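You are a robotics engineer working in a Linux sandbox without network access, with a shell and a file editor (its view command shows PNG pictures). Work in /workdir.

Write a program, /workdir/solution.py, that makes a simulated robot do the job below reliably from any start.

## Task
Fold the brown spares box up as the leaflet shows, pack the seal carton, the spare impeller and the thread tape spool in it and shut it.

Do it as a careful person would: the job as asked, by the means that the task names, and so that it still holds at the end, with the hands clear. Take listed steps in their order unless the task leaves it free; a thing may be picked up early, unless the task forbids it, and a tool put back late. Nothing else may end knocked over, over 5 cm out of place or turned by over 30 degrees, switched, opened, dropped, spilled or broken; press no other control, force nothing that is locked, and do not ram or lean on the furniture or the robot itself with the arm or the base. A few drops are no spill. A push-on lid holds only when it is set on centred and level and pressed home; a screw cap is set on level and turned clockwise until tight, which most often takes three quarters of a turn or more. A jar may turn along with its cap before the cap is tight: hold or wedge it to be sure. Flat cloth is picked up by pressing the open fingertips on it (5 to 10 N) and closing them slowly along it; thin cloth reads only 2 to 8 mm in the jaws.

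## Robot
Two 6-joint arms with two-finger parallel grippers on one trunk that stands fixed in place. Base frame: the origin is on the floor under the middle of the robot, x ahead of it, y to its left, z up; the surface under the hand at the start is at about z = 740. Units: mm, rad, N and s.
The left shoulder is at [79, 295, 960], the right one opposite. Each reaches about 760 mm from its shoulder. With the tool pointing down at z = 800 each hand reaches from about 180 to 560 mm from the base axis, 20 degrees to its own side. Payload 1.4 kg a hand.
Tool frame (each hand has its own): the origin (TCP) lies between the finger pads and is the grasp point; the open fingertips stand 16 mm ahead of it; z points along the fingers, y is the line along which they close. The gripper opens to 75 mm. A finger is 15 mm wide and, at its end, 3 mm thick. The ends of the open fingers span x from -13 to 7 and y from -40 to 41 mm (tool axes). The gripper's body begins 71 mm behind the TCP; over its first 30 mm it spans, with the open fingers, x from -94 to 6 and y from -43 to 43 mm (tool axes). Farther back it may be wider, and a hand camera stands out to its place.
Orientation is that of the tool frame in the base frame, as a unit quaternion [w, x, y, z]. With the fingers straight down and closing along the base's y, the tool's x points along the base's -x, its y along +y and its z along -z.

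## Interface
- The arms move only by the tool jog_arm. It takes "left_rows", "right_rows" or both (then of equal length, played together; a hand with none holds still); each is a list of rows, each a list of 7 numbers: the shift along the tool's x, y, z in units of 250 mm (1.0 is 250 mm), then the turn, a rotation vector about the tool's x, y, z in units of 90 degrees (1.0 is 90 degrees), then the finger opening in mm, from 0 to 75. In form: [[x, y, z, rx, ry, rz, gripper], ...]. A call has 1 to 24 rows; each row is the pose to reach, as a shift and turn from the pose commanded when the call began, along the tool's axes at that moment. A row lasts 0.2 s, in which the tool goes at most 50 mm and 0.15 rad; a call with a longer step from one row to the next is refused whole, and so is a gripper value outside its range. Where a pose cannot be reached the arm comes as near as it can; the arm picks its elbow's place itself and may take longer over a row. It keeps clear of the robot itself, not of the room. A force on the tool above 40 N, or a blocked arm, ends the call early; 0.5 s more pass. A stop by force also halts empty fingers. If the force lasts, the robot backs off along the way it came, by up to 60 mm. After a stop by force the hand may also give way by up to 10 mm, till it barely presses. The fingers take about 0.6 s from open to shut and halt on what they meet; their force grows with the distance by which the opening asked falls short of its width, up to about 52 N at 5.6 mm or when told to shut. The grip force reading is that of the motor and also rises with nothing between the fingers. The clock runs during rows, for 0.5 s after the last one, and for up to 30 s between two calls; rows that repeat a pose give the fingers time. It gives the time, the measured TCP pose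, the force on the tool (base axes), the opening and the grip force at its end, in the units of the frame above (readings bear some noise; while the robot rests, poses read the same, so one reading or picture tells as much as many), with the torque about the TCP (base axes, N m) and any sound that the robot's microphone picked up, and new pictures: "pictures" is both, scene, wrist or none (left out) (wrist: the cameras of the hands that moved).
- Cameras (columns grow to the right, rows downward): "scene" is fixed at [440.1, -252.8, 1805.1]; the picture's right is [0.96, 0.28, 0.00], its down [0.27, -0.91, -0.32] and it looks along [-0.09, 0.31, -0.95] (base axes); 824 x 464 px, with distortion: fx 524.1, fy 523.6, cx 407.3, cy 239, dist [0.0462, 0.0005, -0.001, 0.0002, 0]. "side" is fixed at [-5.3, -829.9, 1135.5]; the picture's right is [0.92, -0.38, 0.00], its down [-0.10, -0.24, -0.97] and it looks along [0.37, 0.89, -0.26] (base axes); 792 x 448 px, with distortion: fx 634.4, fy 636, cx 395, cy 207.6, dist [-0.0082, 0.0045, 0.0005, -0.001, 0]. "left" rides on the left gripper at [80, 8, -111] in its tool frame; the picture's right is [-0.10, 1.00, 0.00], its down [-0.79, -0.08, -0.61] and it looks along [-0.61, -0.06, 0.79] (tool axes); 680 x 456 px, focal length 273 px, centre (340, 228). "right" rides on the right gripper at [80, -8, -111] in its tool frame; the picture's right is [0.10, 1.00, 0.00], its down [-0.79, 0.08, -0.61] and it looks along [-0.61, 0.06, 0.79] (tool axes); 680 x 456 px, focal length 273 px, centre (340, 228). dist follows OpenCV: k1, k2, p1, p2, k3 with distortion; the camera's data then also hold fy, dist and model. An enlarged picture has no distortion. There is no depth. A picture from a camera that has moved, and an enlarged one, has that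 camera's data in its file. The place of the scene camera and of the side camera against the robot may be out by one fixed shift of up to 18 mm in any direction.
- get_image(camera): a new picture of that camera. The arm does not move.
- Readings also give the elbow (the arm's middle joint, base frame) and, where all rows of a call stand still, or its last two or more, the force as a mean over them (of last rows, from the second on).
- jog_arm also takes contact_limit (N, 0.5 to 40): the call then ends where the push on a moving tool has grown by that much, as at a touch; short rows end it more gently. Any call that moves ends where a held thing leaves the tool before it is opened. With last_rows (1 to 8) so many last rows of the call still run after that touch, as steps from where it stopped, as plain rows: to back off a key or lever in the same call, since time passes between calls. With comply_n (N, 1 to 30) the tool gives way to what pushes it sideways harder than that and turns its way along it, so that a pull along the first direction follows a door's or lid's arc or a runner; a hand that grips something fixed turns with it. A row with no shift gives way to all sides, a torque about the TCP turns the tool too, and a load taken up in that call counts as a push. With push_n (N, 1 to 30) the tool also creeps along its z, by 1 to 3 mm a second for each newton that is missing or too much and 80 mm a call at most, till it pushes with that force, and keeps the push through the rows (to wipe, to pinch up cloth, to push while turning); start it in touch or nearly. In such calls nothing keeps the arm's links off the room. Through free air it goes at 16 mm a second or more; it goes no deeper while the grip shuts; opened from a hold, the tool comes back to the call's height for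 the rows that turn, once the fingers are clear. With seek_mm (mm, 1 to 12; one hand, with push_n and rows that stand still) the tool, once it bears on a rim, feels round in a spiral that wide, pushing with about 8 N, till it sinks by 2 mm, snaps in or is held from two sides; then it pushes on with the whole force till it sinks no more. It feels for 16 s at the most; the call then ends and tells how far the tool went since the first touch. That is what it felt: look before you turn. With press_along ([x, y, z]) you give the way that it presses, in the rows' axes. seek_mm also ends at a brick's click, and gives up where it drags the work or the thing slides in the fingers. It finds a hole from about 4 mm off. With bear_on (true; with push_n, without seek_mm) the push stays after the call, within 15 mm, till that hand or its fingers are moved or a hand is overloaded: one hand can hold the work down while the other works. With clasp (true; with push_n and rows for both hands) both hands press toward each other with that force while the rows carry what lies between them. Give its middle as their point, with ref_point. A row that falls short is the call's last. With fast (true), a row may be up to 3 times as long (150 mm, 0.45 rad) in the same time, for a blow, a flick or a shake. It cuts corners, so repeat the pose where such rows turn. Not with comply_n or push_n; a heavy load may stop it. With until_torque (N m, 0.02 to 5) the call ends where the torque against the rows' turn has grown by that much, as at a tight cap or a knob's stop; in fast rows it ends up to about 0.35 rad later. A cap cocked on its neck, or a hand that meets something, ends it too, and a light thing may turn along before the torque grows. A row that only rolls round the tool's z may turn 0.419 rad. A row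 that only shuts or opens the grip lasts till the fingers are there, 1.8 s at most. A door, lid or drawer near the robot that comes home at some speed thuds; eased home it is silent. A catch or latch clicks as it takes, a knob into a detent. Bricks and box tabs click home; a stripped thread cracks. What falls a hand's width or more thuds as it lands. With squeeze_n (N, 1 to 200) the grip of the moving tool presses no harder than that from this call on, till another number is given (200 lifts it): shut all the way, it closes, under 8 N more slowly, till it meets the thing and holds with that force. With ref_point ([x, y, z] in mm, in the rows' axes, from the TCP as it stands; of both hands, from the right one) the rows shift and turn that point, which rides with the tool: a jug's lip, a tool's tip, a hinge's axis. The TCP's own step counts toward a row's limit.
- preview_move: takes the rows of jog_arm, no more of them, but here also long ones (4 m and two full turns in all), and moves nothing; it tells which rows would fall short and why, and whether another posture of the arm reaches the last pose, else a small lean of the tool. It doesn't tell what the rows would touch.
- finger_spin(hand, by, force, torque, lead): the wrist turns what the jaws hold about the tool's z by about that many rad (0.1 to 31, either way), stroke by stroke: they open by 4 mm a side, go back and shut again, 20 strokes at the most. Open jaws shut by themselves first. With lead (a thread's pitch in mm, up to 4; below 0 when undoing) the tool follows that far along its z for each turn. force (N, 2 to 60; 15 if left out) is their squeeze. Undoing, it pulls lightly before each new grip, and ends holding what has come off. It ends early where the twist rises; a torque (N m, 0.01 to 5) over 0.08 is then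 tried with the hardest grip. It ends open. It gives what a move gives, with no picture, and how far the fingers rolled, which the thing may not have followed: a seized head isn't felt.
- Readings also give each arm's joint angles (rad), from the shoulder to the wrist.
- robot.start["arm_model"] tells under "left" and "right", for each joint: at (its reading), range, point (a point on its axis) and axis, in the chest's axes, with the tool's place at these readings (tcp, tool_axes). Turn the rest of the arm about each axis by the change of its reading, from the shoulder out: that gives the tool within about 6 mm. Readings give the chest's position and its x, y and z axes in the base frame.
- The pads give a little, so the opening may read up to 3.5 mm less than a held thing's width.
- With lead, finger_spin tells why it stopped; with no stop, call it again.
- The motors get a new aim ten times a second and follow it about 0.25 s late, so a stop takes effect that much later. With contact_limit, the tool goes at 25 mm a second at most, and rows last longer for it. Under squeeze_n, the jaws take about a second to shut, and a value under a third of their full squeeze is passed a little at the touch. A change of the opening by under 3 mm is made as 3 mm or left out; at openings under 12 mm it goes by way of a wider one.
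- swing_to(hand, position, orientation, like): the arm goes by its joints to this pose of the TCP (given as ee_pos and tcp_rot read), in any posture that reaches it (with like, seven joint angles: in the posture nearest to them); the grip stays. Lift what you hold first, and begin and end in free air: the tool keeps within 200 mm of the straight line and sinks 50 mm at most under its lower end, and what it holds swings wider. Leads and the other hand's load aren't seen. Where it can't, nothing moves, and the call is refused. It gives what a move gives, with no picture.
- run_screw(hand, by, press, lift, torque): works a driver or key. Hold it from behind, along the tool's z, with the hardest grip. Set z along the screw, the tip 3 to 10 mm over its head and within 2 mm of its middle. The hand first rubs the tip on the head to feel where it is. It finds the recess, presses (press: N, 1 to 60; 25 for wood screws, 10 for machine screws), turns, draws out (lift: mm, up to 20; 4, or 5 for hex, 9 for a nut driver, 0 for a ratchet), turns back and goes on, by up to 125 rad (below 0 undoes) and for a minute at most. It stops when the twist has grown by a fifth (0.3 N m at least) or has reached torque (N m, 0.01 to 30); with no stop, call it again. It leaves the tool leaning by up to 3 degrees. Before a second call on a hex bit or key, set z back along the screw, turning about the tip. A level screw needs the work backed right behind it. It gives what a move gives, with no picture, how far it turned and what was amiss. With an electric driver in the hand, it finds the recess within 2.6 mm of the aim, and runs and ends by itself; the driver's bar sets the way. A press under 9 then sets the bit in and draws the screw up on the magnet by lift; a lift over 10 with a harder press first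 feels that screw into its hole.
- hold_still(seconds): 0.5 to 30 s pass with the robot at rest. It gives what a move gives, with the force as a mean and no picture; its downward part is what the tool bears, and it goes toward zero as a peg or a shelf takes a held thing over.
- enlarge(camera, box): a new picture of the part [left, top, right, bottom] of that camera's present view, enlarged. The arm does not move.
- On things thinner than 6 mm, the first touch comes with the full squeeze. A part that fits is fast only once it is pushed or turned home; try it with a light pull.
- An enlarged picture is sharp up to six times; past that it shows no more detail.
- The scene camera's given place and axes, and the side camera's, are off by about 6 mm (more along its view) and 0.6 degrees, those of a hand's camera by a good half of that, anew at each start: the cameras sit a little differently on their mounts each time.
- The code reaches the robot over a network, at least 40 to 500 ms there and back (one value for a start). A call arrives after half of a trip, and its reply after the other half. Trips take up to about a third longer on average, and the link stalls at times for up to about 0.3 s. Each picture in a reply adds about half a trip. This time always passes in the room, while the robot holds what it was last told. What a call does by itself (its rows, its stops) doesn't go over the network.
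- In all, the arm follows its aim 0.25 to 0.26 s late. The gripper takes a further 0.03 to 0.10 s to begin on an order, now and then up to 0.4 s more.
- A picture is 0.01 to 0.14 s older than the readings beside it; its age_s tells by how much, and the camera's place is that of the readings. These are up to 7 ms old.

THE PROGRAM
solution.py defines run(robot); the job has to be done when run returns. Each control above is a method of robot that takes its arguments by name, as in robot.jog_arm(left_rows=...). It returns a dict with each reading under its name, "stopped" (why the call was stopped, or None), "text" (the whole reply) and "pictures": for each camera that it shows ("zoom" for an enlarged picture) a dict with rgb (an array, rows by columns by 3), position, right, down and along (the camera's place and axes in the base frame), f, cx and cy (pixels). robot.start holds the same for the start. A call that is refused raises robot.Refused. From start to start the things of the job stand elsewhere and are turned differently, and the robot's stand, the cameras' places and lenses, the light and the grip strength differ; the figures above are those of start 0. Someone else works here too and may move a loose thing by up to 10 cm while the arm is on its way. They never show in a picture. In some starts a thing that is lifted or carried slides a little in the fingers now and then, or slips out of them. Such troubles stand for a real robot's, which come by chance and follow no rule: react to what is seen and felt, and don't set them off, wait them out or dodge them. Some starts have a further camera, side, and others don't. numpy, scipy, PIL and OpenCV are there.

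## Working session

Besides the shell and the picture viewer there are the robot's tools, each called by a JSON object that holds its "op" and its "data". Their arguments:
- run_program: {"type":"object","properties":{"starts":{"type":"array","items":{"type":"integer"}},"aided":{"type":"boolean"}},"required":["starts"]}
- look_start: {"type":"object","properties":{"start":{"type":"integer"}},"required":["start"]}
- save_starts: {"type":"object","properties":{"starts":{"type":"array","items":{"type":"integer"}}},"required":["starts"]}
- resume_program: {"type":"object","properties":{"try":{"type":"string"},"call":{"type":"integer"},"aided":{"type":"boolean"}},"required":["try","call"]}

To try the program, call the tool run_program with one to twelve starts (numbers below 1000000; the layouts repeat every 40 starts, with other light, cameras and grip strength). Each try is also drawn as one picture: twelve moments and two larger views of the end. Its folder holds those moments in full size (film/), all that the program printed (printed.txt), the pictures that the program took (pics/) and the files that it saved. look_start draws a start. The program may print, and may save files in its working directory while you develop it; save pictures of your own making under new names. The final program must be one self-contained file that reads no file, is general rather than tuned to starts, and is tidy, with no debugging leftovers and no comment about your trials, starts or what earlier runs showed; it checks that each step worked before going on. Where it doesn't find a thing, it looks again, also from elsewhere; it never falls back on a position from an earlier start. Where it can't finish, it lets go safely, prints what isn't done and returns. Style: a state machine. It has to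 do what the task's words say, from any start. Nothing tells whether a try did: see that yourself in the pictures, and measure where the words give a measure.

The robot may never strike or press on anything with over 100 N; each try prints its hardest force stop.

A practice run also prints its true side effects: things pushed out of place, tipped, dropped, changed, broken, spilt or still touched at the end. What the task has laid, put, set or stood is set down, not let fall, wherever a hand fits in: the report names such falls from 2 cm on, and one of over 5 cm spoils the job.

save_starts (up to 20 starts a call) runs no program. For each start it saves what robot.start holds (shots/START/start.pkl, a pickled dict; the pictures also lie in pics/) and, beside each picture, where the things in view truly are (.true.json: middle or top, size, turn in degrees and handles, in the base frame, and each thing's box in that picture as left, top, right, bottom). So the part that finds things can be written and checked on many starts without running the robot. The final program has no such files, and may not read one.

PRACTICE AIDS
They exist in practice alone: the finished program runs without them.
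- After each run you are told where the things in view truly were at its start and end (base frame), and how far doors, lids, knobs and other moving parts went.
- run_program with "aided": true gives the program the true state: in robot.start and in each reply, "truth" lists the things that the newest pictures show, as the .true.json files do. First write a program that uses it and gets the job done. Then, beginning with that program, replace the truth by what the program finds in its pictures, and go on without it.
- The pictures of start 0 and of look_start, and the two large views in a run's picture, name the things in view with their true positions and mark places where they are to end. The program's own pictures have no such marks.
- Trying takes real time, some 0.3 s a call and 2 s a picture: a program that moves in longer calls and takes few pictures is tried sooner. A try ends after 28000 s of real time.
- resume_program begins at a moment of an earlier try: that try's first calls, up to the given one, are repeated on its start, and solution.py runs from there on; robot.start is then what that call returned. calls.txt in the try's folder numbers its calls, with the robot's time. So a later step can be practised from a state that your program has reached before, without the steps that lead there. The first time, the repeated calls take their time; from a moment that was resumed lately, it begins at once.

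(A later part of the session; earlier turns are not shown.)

```bash
cd /workdir && ls && cat stub.py build.py jd.py
```

```text
__pycache__
a.log
b.log
boxm.py
build.py
cal1.py
cal2.py
cal3.py
core.py
core_12.py
core_v1.py
core_v2.py
d1.txt
d2.txt
dev.py
dry.py
ed.py
exp_ears.py
exp_pinch.py
final.py
fold.py
fr.py
geo.py
gp.py
jd.py
job.py
job_12.py
job_v1.py
job_v2.py
job_v3.py
kin.py
lib0.py
lib1.py
lib2.py
m.png
mont.py
pics
reach.py
rect.py
relook.py
runs
scan.py
scan2.py
scan3.py
shots
solution.py
start0
state
stub.py
summ.py
sv.py
sv_v2.py
sv_v3.py
t1.py
t10.py
t11.py
t12.py
t2.py
t3.py
t4.py
t5.py
t6.py
t7.py
t8.py
t9.py
t_clr.py
t_ekf.py
t_look.py
t_meet.py
t_meet2.py
t_meet3.py
t_parts.py
tips.py
top.py
top2.py
vis.py
import sys; sys.path.insert(0,'/workdir')
from jd import *
def run(robot):
    J,d=start(robot); J.GOES=7
    go(J)
"""python build.py -> final.py (one file); python build.py s also copies it to solution.py"""
import re,sys,ast,shutil
HEAD='''"""Folds the spares box, packs the three parts in it and shuts it.

The arms are soft and their readings are off, so a Kalman filter keeps track of the joints' offsets, the cameras'
mounts, the box's place and its creases from the card's outline in the pictures. For each step a planner picks a
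hand, a grasp and a place for the box. A state machine takes the steps in the leaflet's order and checks each one.
"""
import re
from collections import Counter
from contextlib import suppress
from enum import Enum
from itertools import compress, islice, product

import cv2
import numpy as np
from scipy.ndimage import distance_transform_edt, map_coordinates
from scipy.sparse import csr_matrix
from scipy.sparse.csgraph import dijkstra
from scipy.spatial import cKDTree
from scipy.spatial.transform import Rotation
'''
def body(fn):
    L=open(fn).read().split('\n'); i=max(k for k,l in enumerate(L) if l.startswith(('import ','from ')))
    return '\n'.join(L[i+1:]).strip('\n')
s=HEAD+'\n'+'\n\n\n'.join(body(f) for f in('core.py','sv.py','job.py'))+'\n'
s=s.replace("    def note(self, *args, **options):\n        pass\n\n","")
s='\n'.join(l for l in s.split('\n') if not re.match(r'\s*(self\.note\(|self\.label \+?= |view\.fit = )',l) and not l.endswith('# dev'))
assert 'note(' not in s.replace('note_failure(','') and '.label' not in s
ast.parse(s); open('final.py','w').write(s); print(len(s.split('\n')),'lines')
if 's' in sys.argv: shutil.copy('final.py','solution.py')
import sys; sys.path.insert(0,'/workdir')
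from dev import *
import job,time
from job import *
def hook(J,d):
    def note(*a,hand=None,truth=False):
        if a==('SAVE',):
            if DUMP[0]: d.save(); print('SAVE',J.rig.robot.n)
            return
        t=' '.join(str(round(x,2) if isinstance(x,float) else x) for x in a)
        d.say(t,hand) if truth and d.aided else print(t)
    Folder.note=Carrier.note=staticmethod(note)
def start(robot,name=None,aided=True,dump=True):
    """name: pickle file of a saved Job"""
    DUMP[0]=dump and type(robot).__name__!='Fake'
    if name is None: J=Job(Count(robot)); extra=None
    else:
        J,n,extra=pickle.load(open(name if '/' in name else glob.glob(f'/workdir/runs/{name[:3]}_start{name.split("_")[1]}/s{name.split("_")[2]}.pkl')[0],'rb')); J.rig.robot=Count(robot,n)
        if type(robot).__name__=='Fake':
            for h,a in J.rig.arms.items(): robot.cmd[h]=a.command; robot.q[h]=a.q; robot.g[h]=a.gap
    for k in('chosen','failed'): J.folder.planner.__dict__.setdefault(k,[])
    d=Dev(J.rig,aided and 'truth' in robot.start); hook(J,d)
    if extra: d.ang={**extra[0],**d.ang}; d.th={**extra[1],**d.th}; d.said=extra[2]
    def save():
        r=J.rig; rob=r.robot; r.robot=None; r.reply={k:v for k,v in r.reply.items() if k!='pictures'}; p=J.folder.planner; keep=p.field,p.things; p.field=p.things=p.grid=None
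        pickle.dump((J,rob.n,(d.ang,d.th,d.said)),open(f's{rob.n}.pkl','wb')); r.robot=rob; p.field,p.things=keep
    for st in State:
        def wrap(fn,st=st):
            def g(self):
                b=self.belief.x[Belief.BOX]; print(f'== {st.name} call {self.rig.robot.n} t={self.rig.reply["time"]:.0f} box ({b[0]:.0f},{b[1]:.0f},{deg(b[2]):.0f})')
                if DUMP[0]: self.goes[st]-=1; save(); self.goes[st]+=1
                if STOP[0] and STOP[0](self): raise Halt
                return fn(self)
            g.orig=fn; return g
        k=st.name.lower()
        if hasattr(Job,k): fn=getattr(Job,k); setattr(Job,k,wrap(getattr(fn,'orig',fn)))
    d.save=save
    return J,d
STOP=[None]
class Halt(Exception): pass
def go(J):
    if type(J.rig.robot.robot).__name__=='Fake':
        try: J.run()
        except Halt: print('halted')
        return
    import contextlib,traceback
    with open('log.txt','w',buffering=1) as f,contextlib.redirect_stdout(f):
        try: J.run()
        except Halt: print('halted')
        except Exception: print('CRASH',traceback.format_exc())
    L=open('log.txt').read().split('\n')
    print('\n'.join(l[:110] for l in L if l.startswith(('While','Not done','The box is','CRASH')))[-700:])
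```

```bash
cd /workdir && sed -n 1,520p job.py
```

```text
from collections import Counter
from enum import Enum
from itertools import compress, islice, product
from scipy.ndimage import distance_transform_edt
from scipy.sparse import csr_matrix
from scipy.sparse.csgraph import dijkstra
from core import *
from sv import *

# ---------------------------------------------------------------- ways of laying a hand on the box
# A pose is the place of the fingertips and the tool's axes, in the box frame.

FLAT_WIDTH = {'L': 54.7, 'R': 54.7, 'F': 55, 'I': 52.6, 'flap': 46.1, 'LW': 46, 'RW': 46}


def sin(angle):
    return np.sin(rad(angle))


def cos(angle):
    return np.cos(rad(angle))


def heading(angle):
    return np.array([cos(angle), sin(angle), 0])


def ray(angle):
    return np.array([cos(angle), sin(angle)])


def between(a, b, step):
    """Values from after a up to b, no more than step apart."""
    return np.linspace(a, b, int(abs(b - a) / step) + 2)[1:]


def filled_in(path, count):
    """So many rows from each row of a table to the next."""
    return [row for a, b in zip(path, path[1:]) for row in np.linspace(a, b, count + 1)[1:]]


def springs_back_to(angle):
    """Where a crease comes to rest after it was held at this angle."""
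    return 0.635 * angle - 6


class Way:
    """One way to do a step: its cost, its telling poses with their finger openings, and the panels it touches."""

    cost, hands, touches = 0, HANDS, ()
    rests = both_halves([(62, -50), (62, 50)])      # points that need the bench under them
    held = None     # how many of the poses are taken while the other hand holds the box
    outcomes = ()   # crease angles that it may leave behind when it goes wrong

    def keys(self):
        raise NotImplementedError


class Across(Way):
    """The jaws across the crease of a panel that lies flat: x runs outward from the crease, w up."""

    SCOOP = -25     # the tilt with which the outer finger gets under a lifted edge

    def __init__(self, name, side, lean, along=0):
        _, point, out, _ = PANELS[name]
        self.name, self.width, self.out = name, FLAT_WIDTH[name], np.array([*out, 0.])
        self.axis = np.cross(self.out, Z)
        self.origin = np.array([*point, 6 * abs(sin(lean))]) + along * self.axis
        self.R = upright(side * self.axis, lean)
        self.outer = np.sign(self.R[:, 1] @ self.out)
        self.cost, self.touches = 0.3 * abs(lean), (name,)
        self.rests = Way.rests + [(self.origin + x * self.out + s * self.axis)[:2] for x in (0, self.width + 8) for s in (-40, 40)]
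        self.outcomes = [{name: angle} for angle in (0, 20, 42, 65, 88)]
        self.label = (name, side, lean, along)

    def pose(self, x, w, tilt, y=0):
        """The point that lies y outward of the middle between the tips is at (x, w); the hand tilts inward."""
        R = turn(self.axis, rad(tilt)) @ self.R
        return self.origin + x * self.out + w * Z - y * self.outer * R[:, 1], R

    def polar(self, radius, angle):
        """The shut fingers lie along the panel."""
        return self.pose(radius * cos(angle), CARD / 2 + radius * sin(angle), angle - 90)

    def scoop_keys(self):
        return [(self.pose(self.width + 14, 40, self.SCOOP, 16), 32), (self.pose(self.width - 8, 6, self.SCOOP, 16), 32)]


class Pinch(Across):
    """The inner finger holds the crease down while the outer one takes the edge up."""

    TILT = 44

    def keys(self):
        return [(self.pose(20, 30, -4), 75), (self.pose(20, 0, -4), 75), (self.pose(0, 3, Pinch.TILT, -26), 52),
                (self.pose(5, 45, 5, -37), 75)]


class Swing(Across):
    """The fingers take the lifted edge by its faces and turn it past upright."""

    FULL, FLAP, PART = 149, 124, 104

    def __init__(self, name, side, lean, top):
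        super().__init__(name, side, lean)
        self.top, self.cost = top, self.cost + 22 * (top == self.PART)
        self.label += (top,)

    def viewing(self):
        return self.pose(-25, 85, 15)

    def keys(self):
        return [*self.scoop_keys(), *[(self.polar(self.width - 14, angle), 3) for angle in between(90, self.top, 35)],
                (self.polar(self.width + 15, 80), 40), (self.viewing(), 75)]


class Stand(Swing):
    """A pinch and then a swing."""

    def keys(self):
        return Pinch.keys(self) + super().keys()


class Grasp(Way):
    """The fingers take a standing side, ear or wing by its faces from above."""

    GAP = 36

    def __init__(self, name, angles, flip, lean):
        self.name, self.angles, self.touches, self.cost = name, angles, (name, name[0]), 0.3 * abs(lean)
        up = np.array([1. if name[0] == 'R' else -1., 0, 0])
        self.point = np.array({'': (123, 0), 'B': (123, 103), 'F': (123, -103), 'W': (108, 196)}[name[1:]] + (CARD / 2,)) * [up[0], 1, 1]
        self.R = turn(Z, rad(lean)) @ np.array([flip * Y, np.cross(-up, flip * Y), -up]).T
        self.outcomes = [{name: angle} for angle in (-10, 20, 55, 87)]
        self.label = (name, flip, lean)

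    def pose(self, back=0, **angles):
        R, t = panel_poses({**self.angles, **angles})[self.name]
        return R @ (self.point - back * self.R[:, 2]) + t, R @ self.R

    def keys(self):
        return [(self.pose(40), self.GAP), (self.pose(), self.GAP)]


class EarTurn(Grasp):
    """The jaws come down already turned a little; shutting them brings the ear there."""

    SIDE, FIRST, TOP = 87, 22, 148

    def __init__(self, name, angles, flip, lean):
        super().__init__(name, angles, flip, lean)
        outward = np.sign(self.point[1]) * Y
        if self.R[:, 0] @ outward > 0:      # the fingers' slanted edges face the side and may not come down on it
            self.point, self.hands = self.point + 6 * outward, HANDS * bool(self.R[:, 2] @ outward < .01)

    def at(self, angle, back=0):
        return self.pose(back, **{self.name[0]: self.SIDE, self.name: angle})

    def start(self):
        return min(self.angles[self.name] + self.FIRST, max(self.angles[self.name], 45))

    def first(self, back=0):
        return self.pose(back, **{self.name: self.start()})

    def keys(self):
        return [(self.first(40), 62), (self.first(), 62), (self.at(60), 3), (self.at(90), 3), (self.at(120), 3), (self.at(self.TOP), 3), (self.at(80, 40), 24)]


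class Lift(Grasp):
    """A wing serves as the handle by which the lid and the back wall come off the bench."""

    TOP = 60

    def __init__(self, name, angles, flip, lean):
        super().__init__(name, angles, flip, lean)
        self.touches, self.outcomes = (name,), [{'B': angle} for angle in (0, 22, 45)]

    def keys(self):
        return super().keys() + [(self.pose(B=self.TOP), 3), (self.pose(40, B=springs_back_to(self.TOP)), self.GAP)]


class WallGrasp(Way):
    """The fingers take the finished front wall by its faces."""

    GAP, touches = 36, ('F', 'T', 'I', 'LF', 'RF')

    def __init__(self, u, flip, lean):
        self.tip, self.R, self.cost = np.array([u, -63, 38.]), upright(flip * X, lean), 0.2 * abs(lean)
        self.label = ('wall', u, flip, lean)

    def pose(self, back=0):
        return self.tip - back * self.R[:, 2], self.R

    def keys(self):
        return [(self.pose(45), self.GAP), (self.pose(), self.GAP)]


def wall_grasps():
    return [WallGrasp(flip * u, flip, lean) for flip in (1, -1) for u in (0, 45) for lean in (-15, 0, 18, 33, 44)]


class Shut(Way):
    """The jaws straddle the lid's far crease. The rear finger pushes the lid over, the front one bends the flap inward."""

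    # the angles of the back wall and of the lid, the hand's tilt toward the front, the opening
    RAISE = np.array([(20, 0, -35, 75), (88, 0, -35, 75), (90, 12, -40, 75)])
    CLOSE = np.array([(90, 12, -40, 75), (90, 12, -40, 56), (90, 12, -31, 46), (90, 12, -21, 34), (90, 13, -19, 32), (90, 40, 9, 32),
                      (89, 74, 40, 32), (90, 74, 25, 44), (90, 76, 5, 58), (90, 93, 0, 60)], float)
    REACH, touches, held = 31, ('lid', 'flap', 'LW', 'RW', 'F', 'T', 'I', 'LF', 'RF'), 4
    SHUT = dict(B=88, lid=94, flap=86)
    outcomes = [dict(B=wall, lid=lid, flap=72) for wall, lid in ((22, 0), (50, 0), (55, 20), (60, 45), (84, 62), (87, 80))] + [SHUT]

    def __init__(self, angles, side, lean, u):
        self.start, self.u, self.cost = (angles['B'], angles['lid'], -35, 75), u, 0.3 * abs(lean) + 0.1 * abs(u)
        self.R, self.lower = upright(side * X, lean), 6 * abs(sin(lean))
        self.rear = np.sign(self.R[1, 1])
        self.label = ('shut', side, lean, u)

    def at(self, wall, lid, tilt, gap, back=0):
        R, t = panel_poses({'B': wall, 'lid': lid})['lid']
        tool, slope = turn(X, rad(tilt)) @ self.R, turn(X, rad(max(wall + lid, 90 + tilt)))
        rear_tip = R @ [self.u, 244.5, CARD / 2] + t - slope @ [0, self.REACH, CARD / 2] + (self.lower + back) * turn(X, rad(tilt))[:, 2]
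        return rear_tip - self.rear * gap / 2 * tool[:, 1], tool

    def push(self, wall, lid, tilt, gap):
        """The force that turns the lid, and that which keeps the jaws from riding up over the crease."""
        return 1.2 * turn(X, rad(wall + lid))[:, 2] - np.interp(gap, [34, 46], [2.5, 0]) * turn(X, rad(tilt))[:, 2]

    def keys(self):
        return [(self.at(*self.start, 70), 75), *[(self.at(*k), k[3]) for k in (self.start, *self.CLOSE[[0, 4, 5, 6, 9]])],
                (self.at(*self.CLOSE[-1], 60), 75)]


class PressShut(Shut):
    """The flap is in; the lid only has to go down."""

    def keys(self):
        return [(self.at(*self.CLOSE[-2], 50), 75), (self.at(*self.CLOSE[-1]), 60)]


class Hold(Way):
    """Both fingertips press the blank on the bench, somewhere along its middle line."""

    GAP = 70

    def __init__(self, v, direction, lean):
        self.tip = np.array([0, v, CARD + 6 * abs(sin(lean))])
        self.R, self.cost = upright(heading(direction), lean), 0.15 * abs(lean)
        self.rests = Way.rests + [(self.tip + y * self.R[:, 1])[:2] for y in (-45, 45)]
        self.label = ('hold', v, direction, lean)

    def pose(self, up=0):
        return self.tip + up * Z, self.R

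    def keys(self):
        return [(self.pose(30), self.GAP), (self.pose(), self.GAP)]


def holds(*spots):
    return [Hold(v, direction, lean) for v in spots for direction in range(0, 360, 30) for lean in (-15, 0, 20, 36)]


class Roll(Across):
    """The front wall: it is raised by its inner wall, its top crease is broken, and its inner wall is rolled over."""

    # the wall's angle, that of both top creases together, the push inward and downward
    RISE = np.array([(0, 65, 0, 0), (15, 58, 5, 1), (35, 45, 5, 2.5), (60, 30, 4, 3), (86, 15, 2.5, 4)])
    # the outer fingertip's height, the hand's tilt, the opening, the push inward and downward
    TUCK = np.array([(48, -40, 75, 3.5, 0), (48, -40, 50, 3, .5), (47, -20, 48, 2, 2), (43, 0, 46, 1, 3), (29, 0, 40, 0, 3.5), (9, 0, 36, 0, 3)])
    RAISED, FLAT, LOW, TOP, AGAIN = 48, 10, 22, 100, (68, 52)      # angles of the wall and of its top while the top crease is broken
    LOCKED = dict(F=89.6, T=81, I=98.4)

    def __init__(self, side, lean):
        super().__init__('F', side, lean)
        self.inner = Across('I', side, lean)
        self.touches = 'F', 'T', 'I', 'LF', 'RF'
        self.outcomes = [dict(zip('FTI', angles)) for angles in (
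            (0, 0, 20), (25, 2, 22), (50, 2, 22), (22, 52, 20), (18, 75, 32), (50, 55, 25), (55, 60, 55))] + [self.LOCKED]

    def by_inner_wall(self, wall, bend, radius):
        """The jaws hold the inner wall, their tips so far from its crease."""
        return self.pose(*(55 * ray(wall) + 6.9 * ray(wall + min(bend / 2, 10)) + radius * ray(wall + bend) + [0, 1.5]), wall + bend - 90)

    def deep(self, wall, top, back=0):
        """The jaws hold the inner wall and the wall's top as one; their tips lie just short of the top crease."""
        return self.pose(*(55 * ray(wall) + (back + 1) * ray(wall + top) + [0, 1.5]), wall + top - 90)

    def behind(self, wall, off=0, back=0):
        """The jaws are wide open, the outer finger lies behind the wall's top."""
        tilt = np.interp(wall, [40, 80], [-25, self.TUCK[0, 1]])
        top = 55.5 * ray(wall) + 1.5 * ray(wall - 90) + [off, 1.5]
        return self.pose(*(top - np.interp(wall, [25, 60], [6, 9]) * ray(max(wall, 90 + tilt)) + back * ray(90 + tilt)), tilt, 37.5)

    def astride(self, height, tilt, gap):
        """The outer finger keeps the wall upright, the inner one bears on the inner wall."""
        return self.pose(2.5 + tilt / 40, height, tilt, gap / 2)

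    def keys(self):
        return ([*self.inner.scoop_keys(), (self.by_inner_wall(*self.RISE[-1, :2], 38), 3), (self.deep(self.RAISED, self.FLAT, 80), 75),
                 (self.deep(self.LOW, self.TOP), 3), (self.deep(*self.AGAIN), 3), (self.behind(30, 10, 60), 75), (self.behind(30), 75)]
                + [(self.astride(*k[:3]), k[2]) for k in self.TUCK[[0, 3]]] + [(self.astride(w, 0, 40), 40) for w in (7, 80)])


class Take:
    """The jaws round a part; the direction of the hand's camera is in the part's frame."""

    def __init__(self, direction, lean):
        self.direction, self.lean = direction, lean
        self.tip, self.R = (3.5 + 6 * abs(sin(lean))) * Z, upright(heading(direction), lean)

    def pose(self, place, up=0):
        return self.tip + [*place[:2], BENCH + up], turn(Z, place[2]) @ self.R


class Put(Way):
    """A part is lowered into the box, as near to its slot as the walls and the other parts let it and the fingers."""

    WALLS = np.array([(-85, -58), (85, 61.5)])
    FLOOR = np.array([(-81, -53), (81, 61.5)])      # what the wings and the flap leave free
    CLEAR = 72                                      # a part is edged this far from the middle, well out of the wings' way
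    ABOVE, touches = 70, ('L', 'R', 'F', 'T', 'I', 'LF', 'RF', 'LB', 'RB')

    def __init__(self, part, direction, lean, hands, others):
        self.take, self.hands, self.gap = Take(direction, lean), hands, part.width + 8
        fingers = (hand_points(self.gap) - TIP * Z) @ self.take.R.T + self.take.tip + CARD * Z
        fingers = fingers[fingers[:, 2] < 61]
        low = np.maximum(self.WALLS[0] - fingers[:, :2].min(0), self.FLOOR[0] - part.body[:, :2].min(0)) + 3.5
        high = np.minimum(self.WALLS[1] - fingers[:, :2].max(0), self.FLOOR[1] - part.body[:, :2].max(0)) - 3.5
        spots = np.insert(np.clip(np.mgrid[-8:9:2, -12:13:6].reshape(2, -1).T + part.slot, low, high), 2, 0, axis=1)
        moving = np.vstack([fingers[fingers[:, 2] < 34], part.body[part.body[:, 2] == 0] + 2 * CARD * Z])
        room = np.minimum(others.query(spots[:, None] + moving, distance_upper_bound=9)[0].min(1), 8)
        costs = np.abs(spots[:, :2] - part.slot) @ [1.2, .7] + 4 * (8 - room)
        best = np.argmin(costs)
        self.spot, self.cost = spots[best], costs[best] + .1 * abs(lean)
        self.fits = (low <= high).all() and room[best] > 2.5 and abs(self.spot[0] - part.slot[0]) < 9
        self.final = np.array([np.clip(self.spot[0], *np.array([-1, 1]) * (self.CLEAR - part.body[:, 0].max())), *self.spot[1:]])
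        self.label = (part.name, direction, lean, self.spot[:2], round(room[best], 1))

    def pose(self, up=0, spot=None):
        return self.take.pose(self.spot if spot is None else spot, CARD + up - BENCH)

    def keys(self):
        return [(self.pose(self.ABOVE), self.gap), (self.pose(), self.gap)]


def place_frames(places):
    """Rotations and shifts of box frames from rows of x, y and yaw."""
    c, s, zero = np.cos(places[:, 2]), np.sin(places[:, 2]), np.zeros(len(places))
    return np.stack([c, -s, zero, s, c, zero, zero, zero, zero + 1], -1).reshape(-1, 3, 3), np.c_[places[:, :2], zero + BENCH]


# ---------------------------------------------------------------- where to do a step

class Planner:
    """Finds a hand and a way for a step, a place for the box at which there is one, and a route to that place."""

    AXES = np.arange(220, 680, 20), np.arange(-380, 400, 20), rad(np.arange(0, 360, 10))
    CORNER, VOXEL, VOXELS = np.array([-100, -800, BENCH]), 8, (140, 200, 48)
    LEVER = np.array([1, 1, 170])       # a turn of one radian counts as so many millimetres

    def __init__(self, rig, scout):
        self.rig, self.belief, self.scout = rig, rig.belief, scout
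        self.resting = {hand: arm.chain.surface(arm.chain.solve(*rig.REST[hand]), 75, KEPT_CLEAR) for hand, arm in rig.arms.items()}
        self.field = self.things = None
        self.chosen, self.failed = [], []       # hands with the first poses of their ways

    def note_failure(self):
        self.failed, self.chosen = self.failed + self.chosen, []

    def failures(self, hand, way):
        """How often much the same way has gone wrong."""
        return sum(hand == h and np.linalg.norm(way.tips[0] - w.tips[0]) < 25 and np.trace(way.turns[0].T @ w.turns[0]) > 2.98 for h, w in self.failed)

    def voxels(self, points):
        return tuple(np.moveaxis(np.clip((points - self.CORNER) / self.VOXEL + .5, 0, np.array(self.VOXELS) - 1).astype(int), -1, 0))

    def map_room(self):
        """Maps how far each point lies from the robot's trunk and from the things on the bench."""
        empty, self.things = np.ones(self.VOXELS, bool), cKDTree(np.vstack([self.CORNER, *self.rig.obstacles.values()]))
        empty[self.voxels(self.things.data)] = False
        points = np.moveaxis(np.indices(self.VOXELS), 0, -1) * self.VOXEL + self.CORNER
        self.field = np.minimum(distance_transform_edt(empty) * self.VOXEL, trunk_distance(points))

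    def room(self, points, places):
        """How far points that go with the box stay from all else."""
        R, t = place_frames(places)
        return self.field[self.voxels(points @ R.transpose(0, 2, 1) + t[:, None])].min(1)

    def on_bench(self, places, points, margin):
        R, t = place_frames(places)
        return ((R[:, :2, :2] @ np.transpose(points)).min(2) + t[:, :2] > self.scout.bench[0] + margin).all(1)

    def free(self, places):
        """How much room the box has at these places; none where it would not lie safely on the bench."""
        points = panel_points(self.belief.angles())
        points = np.vstack([points[::60], outline_of(points), outline_of(points[points[:, 2] < 12], 20)])
        return np.where(self.on_bench(places, PANELS['base'][3] + PANELS['B'][3], -30), self.room(points, places), -1)

    def clear_of_box(self, ways):
        """Those ways in which the hand keeps off the panels that it is not to touch."""
        angles, trees, kept = self.belief.angles(), {}, []
        for way in ways:
            if way.touches not in trees:
                points = panel_points(angles, [name for name in NAMES if name not in way.touches])
                trees[way.touches] = cKDTree(np.vstack([points[points[:, 2] > 12], [0, 0, 1e4]]))
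            poses, way.gaps = zip(*way.keys())
            way.tips, way.turns = map(np.array, zip(*poses))
            hands = np.array([(hand_points(gap) - TIP * Z) @ R.T + tip for (tip, R), gap in zip(poses, way.gaps)])
            way.points, way.while_held = hands.reshape(-1, 3), hands[:way.held].reshape(-1, 3)
            room = trees[way.touches].query(way.points, distance_upper_bound=20)[0].min()
            if room > 6 and hands[:, -len(HAND_BODY):, 2].min() > 10:
                way.penalty = way.cost + 20 - min(room, 20)
                way.outline = np.vstack([outline_of(way.points[way.points[:, 2] < top]) for top in (way.points[:, 2].min() + 25, 125, 999)
                                         if top > way.points[:, 2].min()])
                kept.append(way)
        return kept

    def pair(self, ways, holding):
        """Notes for each way which holds leave it room."""
        for way in ways:
            tree = cKDTree(way.while_held)
            way.holds = np.array([tree.query(hold.points[::3], distance_upper_bound=30)[0].min() > 22 for hold in holding], bool)

    def joints(self, hand, way, places):
        R, t = place_frames(places)
        q, slack = self.rig.arms[hand].chain.inverse(way.tips @ R.transpose(0, 2, 1) + t[:, None], R[:, None] @ way.turns,
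                                                     self.belief.offsets(hand))
        return q, slack.min(1)

    def reaches(self, hand, ways, places, wanted):
        """For each way and place, whether the hand gets there."""
        good = np.zeros((len(ways), len(places)), bool)
        for row, way in zip(good, ways):
            left = np.flatnonzero(self.on_bench(places, way.rests, 100 * wanted - 5) & (hand in way.hands and self.failures(hand, way) < 2))
            left = left[self.joints(hand, way, places[left])[1] > wanted]
            row[left] = self.room(way.outline, places[left]) > 8 + 70 * wanted
        return good

    def ranked(self, hand, ways, place, avoid, wanted):
        """The ways that this hand can take at a place, the best first, each with its worth and the arm's joints."""
        trees = self.things, cKDTree(avoid)
        tried = [(way, *self.joints(hand, way, place)) for way, good in zip(ways, self.reaches(hand, ways, place, wanted)) if good[0]]
        tried = [(min(100 * slack[0], 30) - way.penalty - 15 * self.failures(hand, way), way, q[0]) for way, q, slack in tried]
        for worth, way, q in sorted(tried, key=lambda entry: -entry[0])[:20]:
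            room = min(self.rig.clearance(hand, k, gap, trees, False) for k, gap in zip(q, way.gaps))
            if room > 8 + 70 * wanted + 6 * self.failures(hand, way):
                yield worth + min(room - 30, 0), way, q

    def at(self, place, ways, holding, wanted):
        """The working hand, its way and the other hand's hold; or None."""
        place, choices = np.atleast_2d(place), []
        for hand in HANDS:
            for worth, way, q in islice(self.ranked(hand, ways, place, self.resting[other(hand)], wanted), 3):
                if not holding:
                    choices.append((worth, hand, way, None))
                    continue
                swept = np.vstack([self.rig.arms[hand].chain.surface(k, gap, KEPT_CLEAR) for k, gap in zip(q[:way.held], way.gaps)])
                holds_left = list(compress(holding, way.holds))
                choices += [(min(worth, other_worth), hand, way, hold) for other_worth, hold, _ in
                            islice(self.ranked(other(hand), holds_left, place, swept, wanted), 3)]
        return max(choices, key=lambda choice: choice[0])[1:] if choices else None

    def change(self, start, goal):
        change = goal - start
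        change[..., 2] = (change[..., 2] + np.pi) % (2 * np.pi) - np.pi
        return change

    def standing_sides(self):
        return [name for name in 'LR' if self.belief.angles()[name] > 48]

    def routes(self):
        """The cost of sliding the box to each place of a grid, and each place's forerunner. Only a standing side turns it."""
        here, turns = self.belief.x[Belief.BOX], (-1, 0, 1) if self.standing_sides() else (0,)
        self.grid = np.stack(np.meshgrid(*self.AXES, indexing='ij'), -1).reshape(-1, 3) + [0, 0, here[2]]
        room, shape = self.free(self.grid), [len(axis) for axis in self.AXES]
        reached = np.min([np.linalg.norm(self.grid[:, :2] - arm.chain.foot[:2], axis=1) for arm in self.rig.arms.values()], 0) < 640
        distance = np.linalg.norm(self.change(here, self.grid) * self.LEVER, axis=1)
        usable = reached & (room >= np.minimum(max(self.free(here[None])[0], 0) + distance / 8 - 4, 14))
        cells, index = np.indices(shape).reshape(3, -1).T, np.arange(len(room))
        near = np.flatnonzero(usable & (distance < 45) & np.isin((cells[:, 2] + 1) % shape[2] - 1, turns))
        links = [(np.full(len(near), len(room)), near, distance[near] + 1)]
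        for step in product((-1, 0, 1), (-1, 0, 1), turns):
            to = np.ravel_multi_index((cells + step).T, shape, mode=('clip', 'clip', 'wrap'))
            keep = usable & usable[to] & (to != index)
            length = np.linalg.norm(self.change(self.grid[keep], self.grid[to[keep]]) * self.LEVER, axis=1)
            links.append((index[keep], to[keep], length * np.interp(room[to[keep]], [10, 35], [3, 1])))
        source, target, cost = map(np.concatenate, zip(*links))
        cost, before = dijkstra(csr_matrix((cost, (source, target)), (len(room) + 1,) * 2), indices=len(room), return_predecessors=True)
        return np.where(room > 16, cost[:-1], np.inf), before

    def station(self, ways, holding, wanted):
        """A route to the nearest place at which one of the ways can be taken, or None."""
        cost, before = self.routes()
        order = np.argsort(cost)[:np.isfinite(cost).sum()]
        failed = np.full((1, 3), 1e4)
        for cells in np.array_split(order, len(order) // 1000 + 1):
            good = np.zeros(len(cells), bool)
            for hand in HANDS:
                works = self.reaches(hand, ways, self.grid[cells], wanted)
                left = np.flatnonzero(works.any(0))
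                held = not holding or np.array([way.holds for way in ways]) @ self.reaches(other(hand), holding, self.grid[cells[left]], wanted)
                good[left] |= (works[:, left] & held).any(0)
            for cell in cells[good]:
                if len(failed) > 60 or np.linalg.norm(self.change(self.grid[cell], failed) * self.LEVER, axis=1).min() < 38:
                    continue
                if self.at(self.grid[cell], ways, holding, wanted):
                    route = [cell]
                    while before[route[0]] < len(self.grid):
                        route.insert(0, before[route[0]])
                    return list(self.grid[route])
                failed = np.vstack([failed, self.grid[cell]])
        return None

    def path(self, goal):
        """Places on the straight way from where the box is to the goal."""
        start = self.belief.x[Belief.BOX]
        change = self.change(start, goal)
        return start + np.linspace(0, 1, int(np.linalg.norm(change * self.LEVER) / 14) + 2)[:, None] * change

    def carrier(self, route):
```

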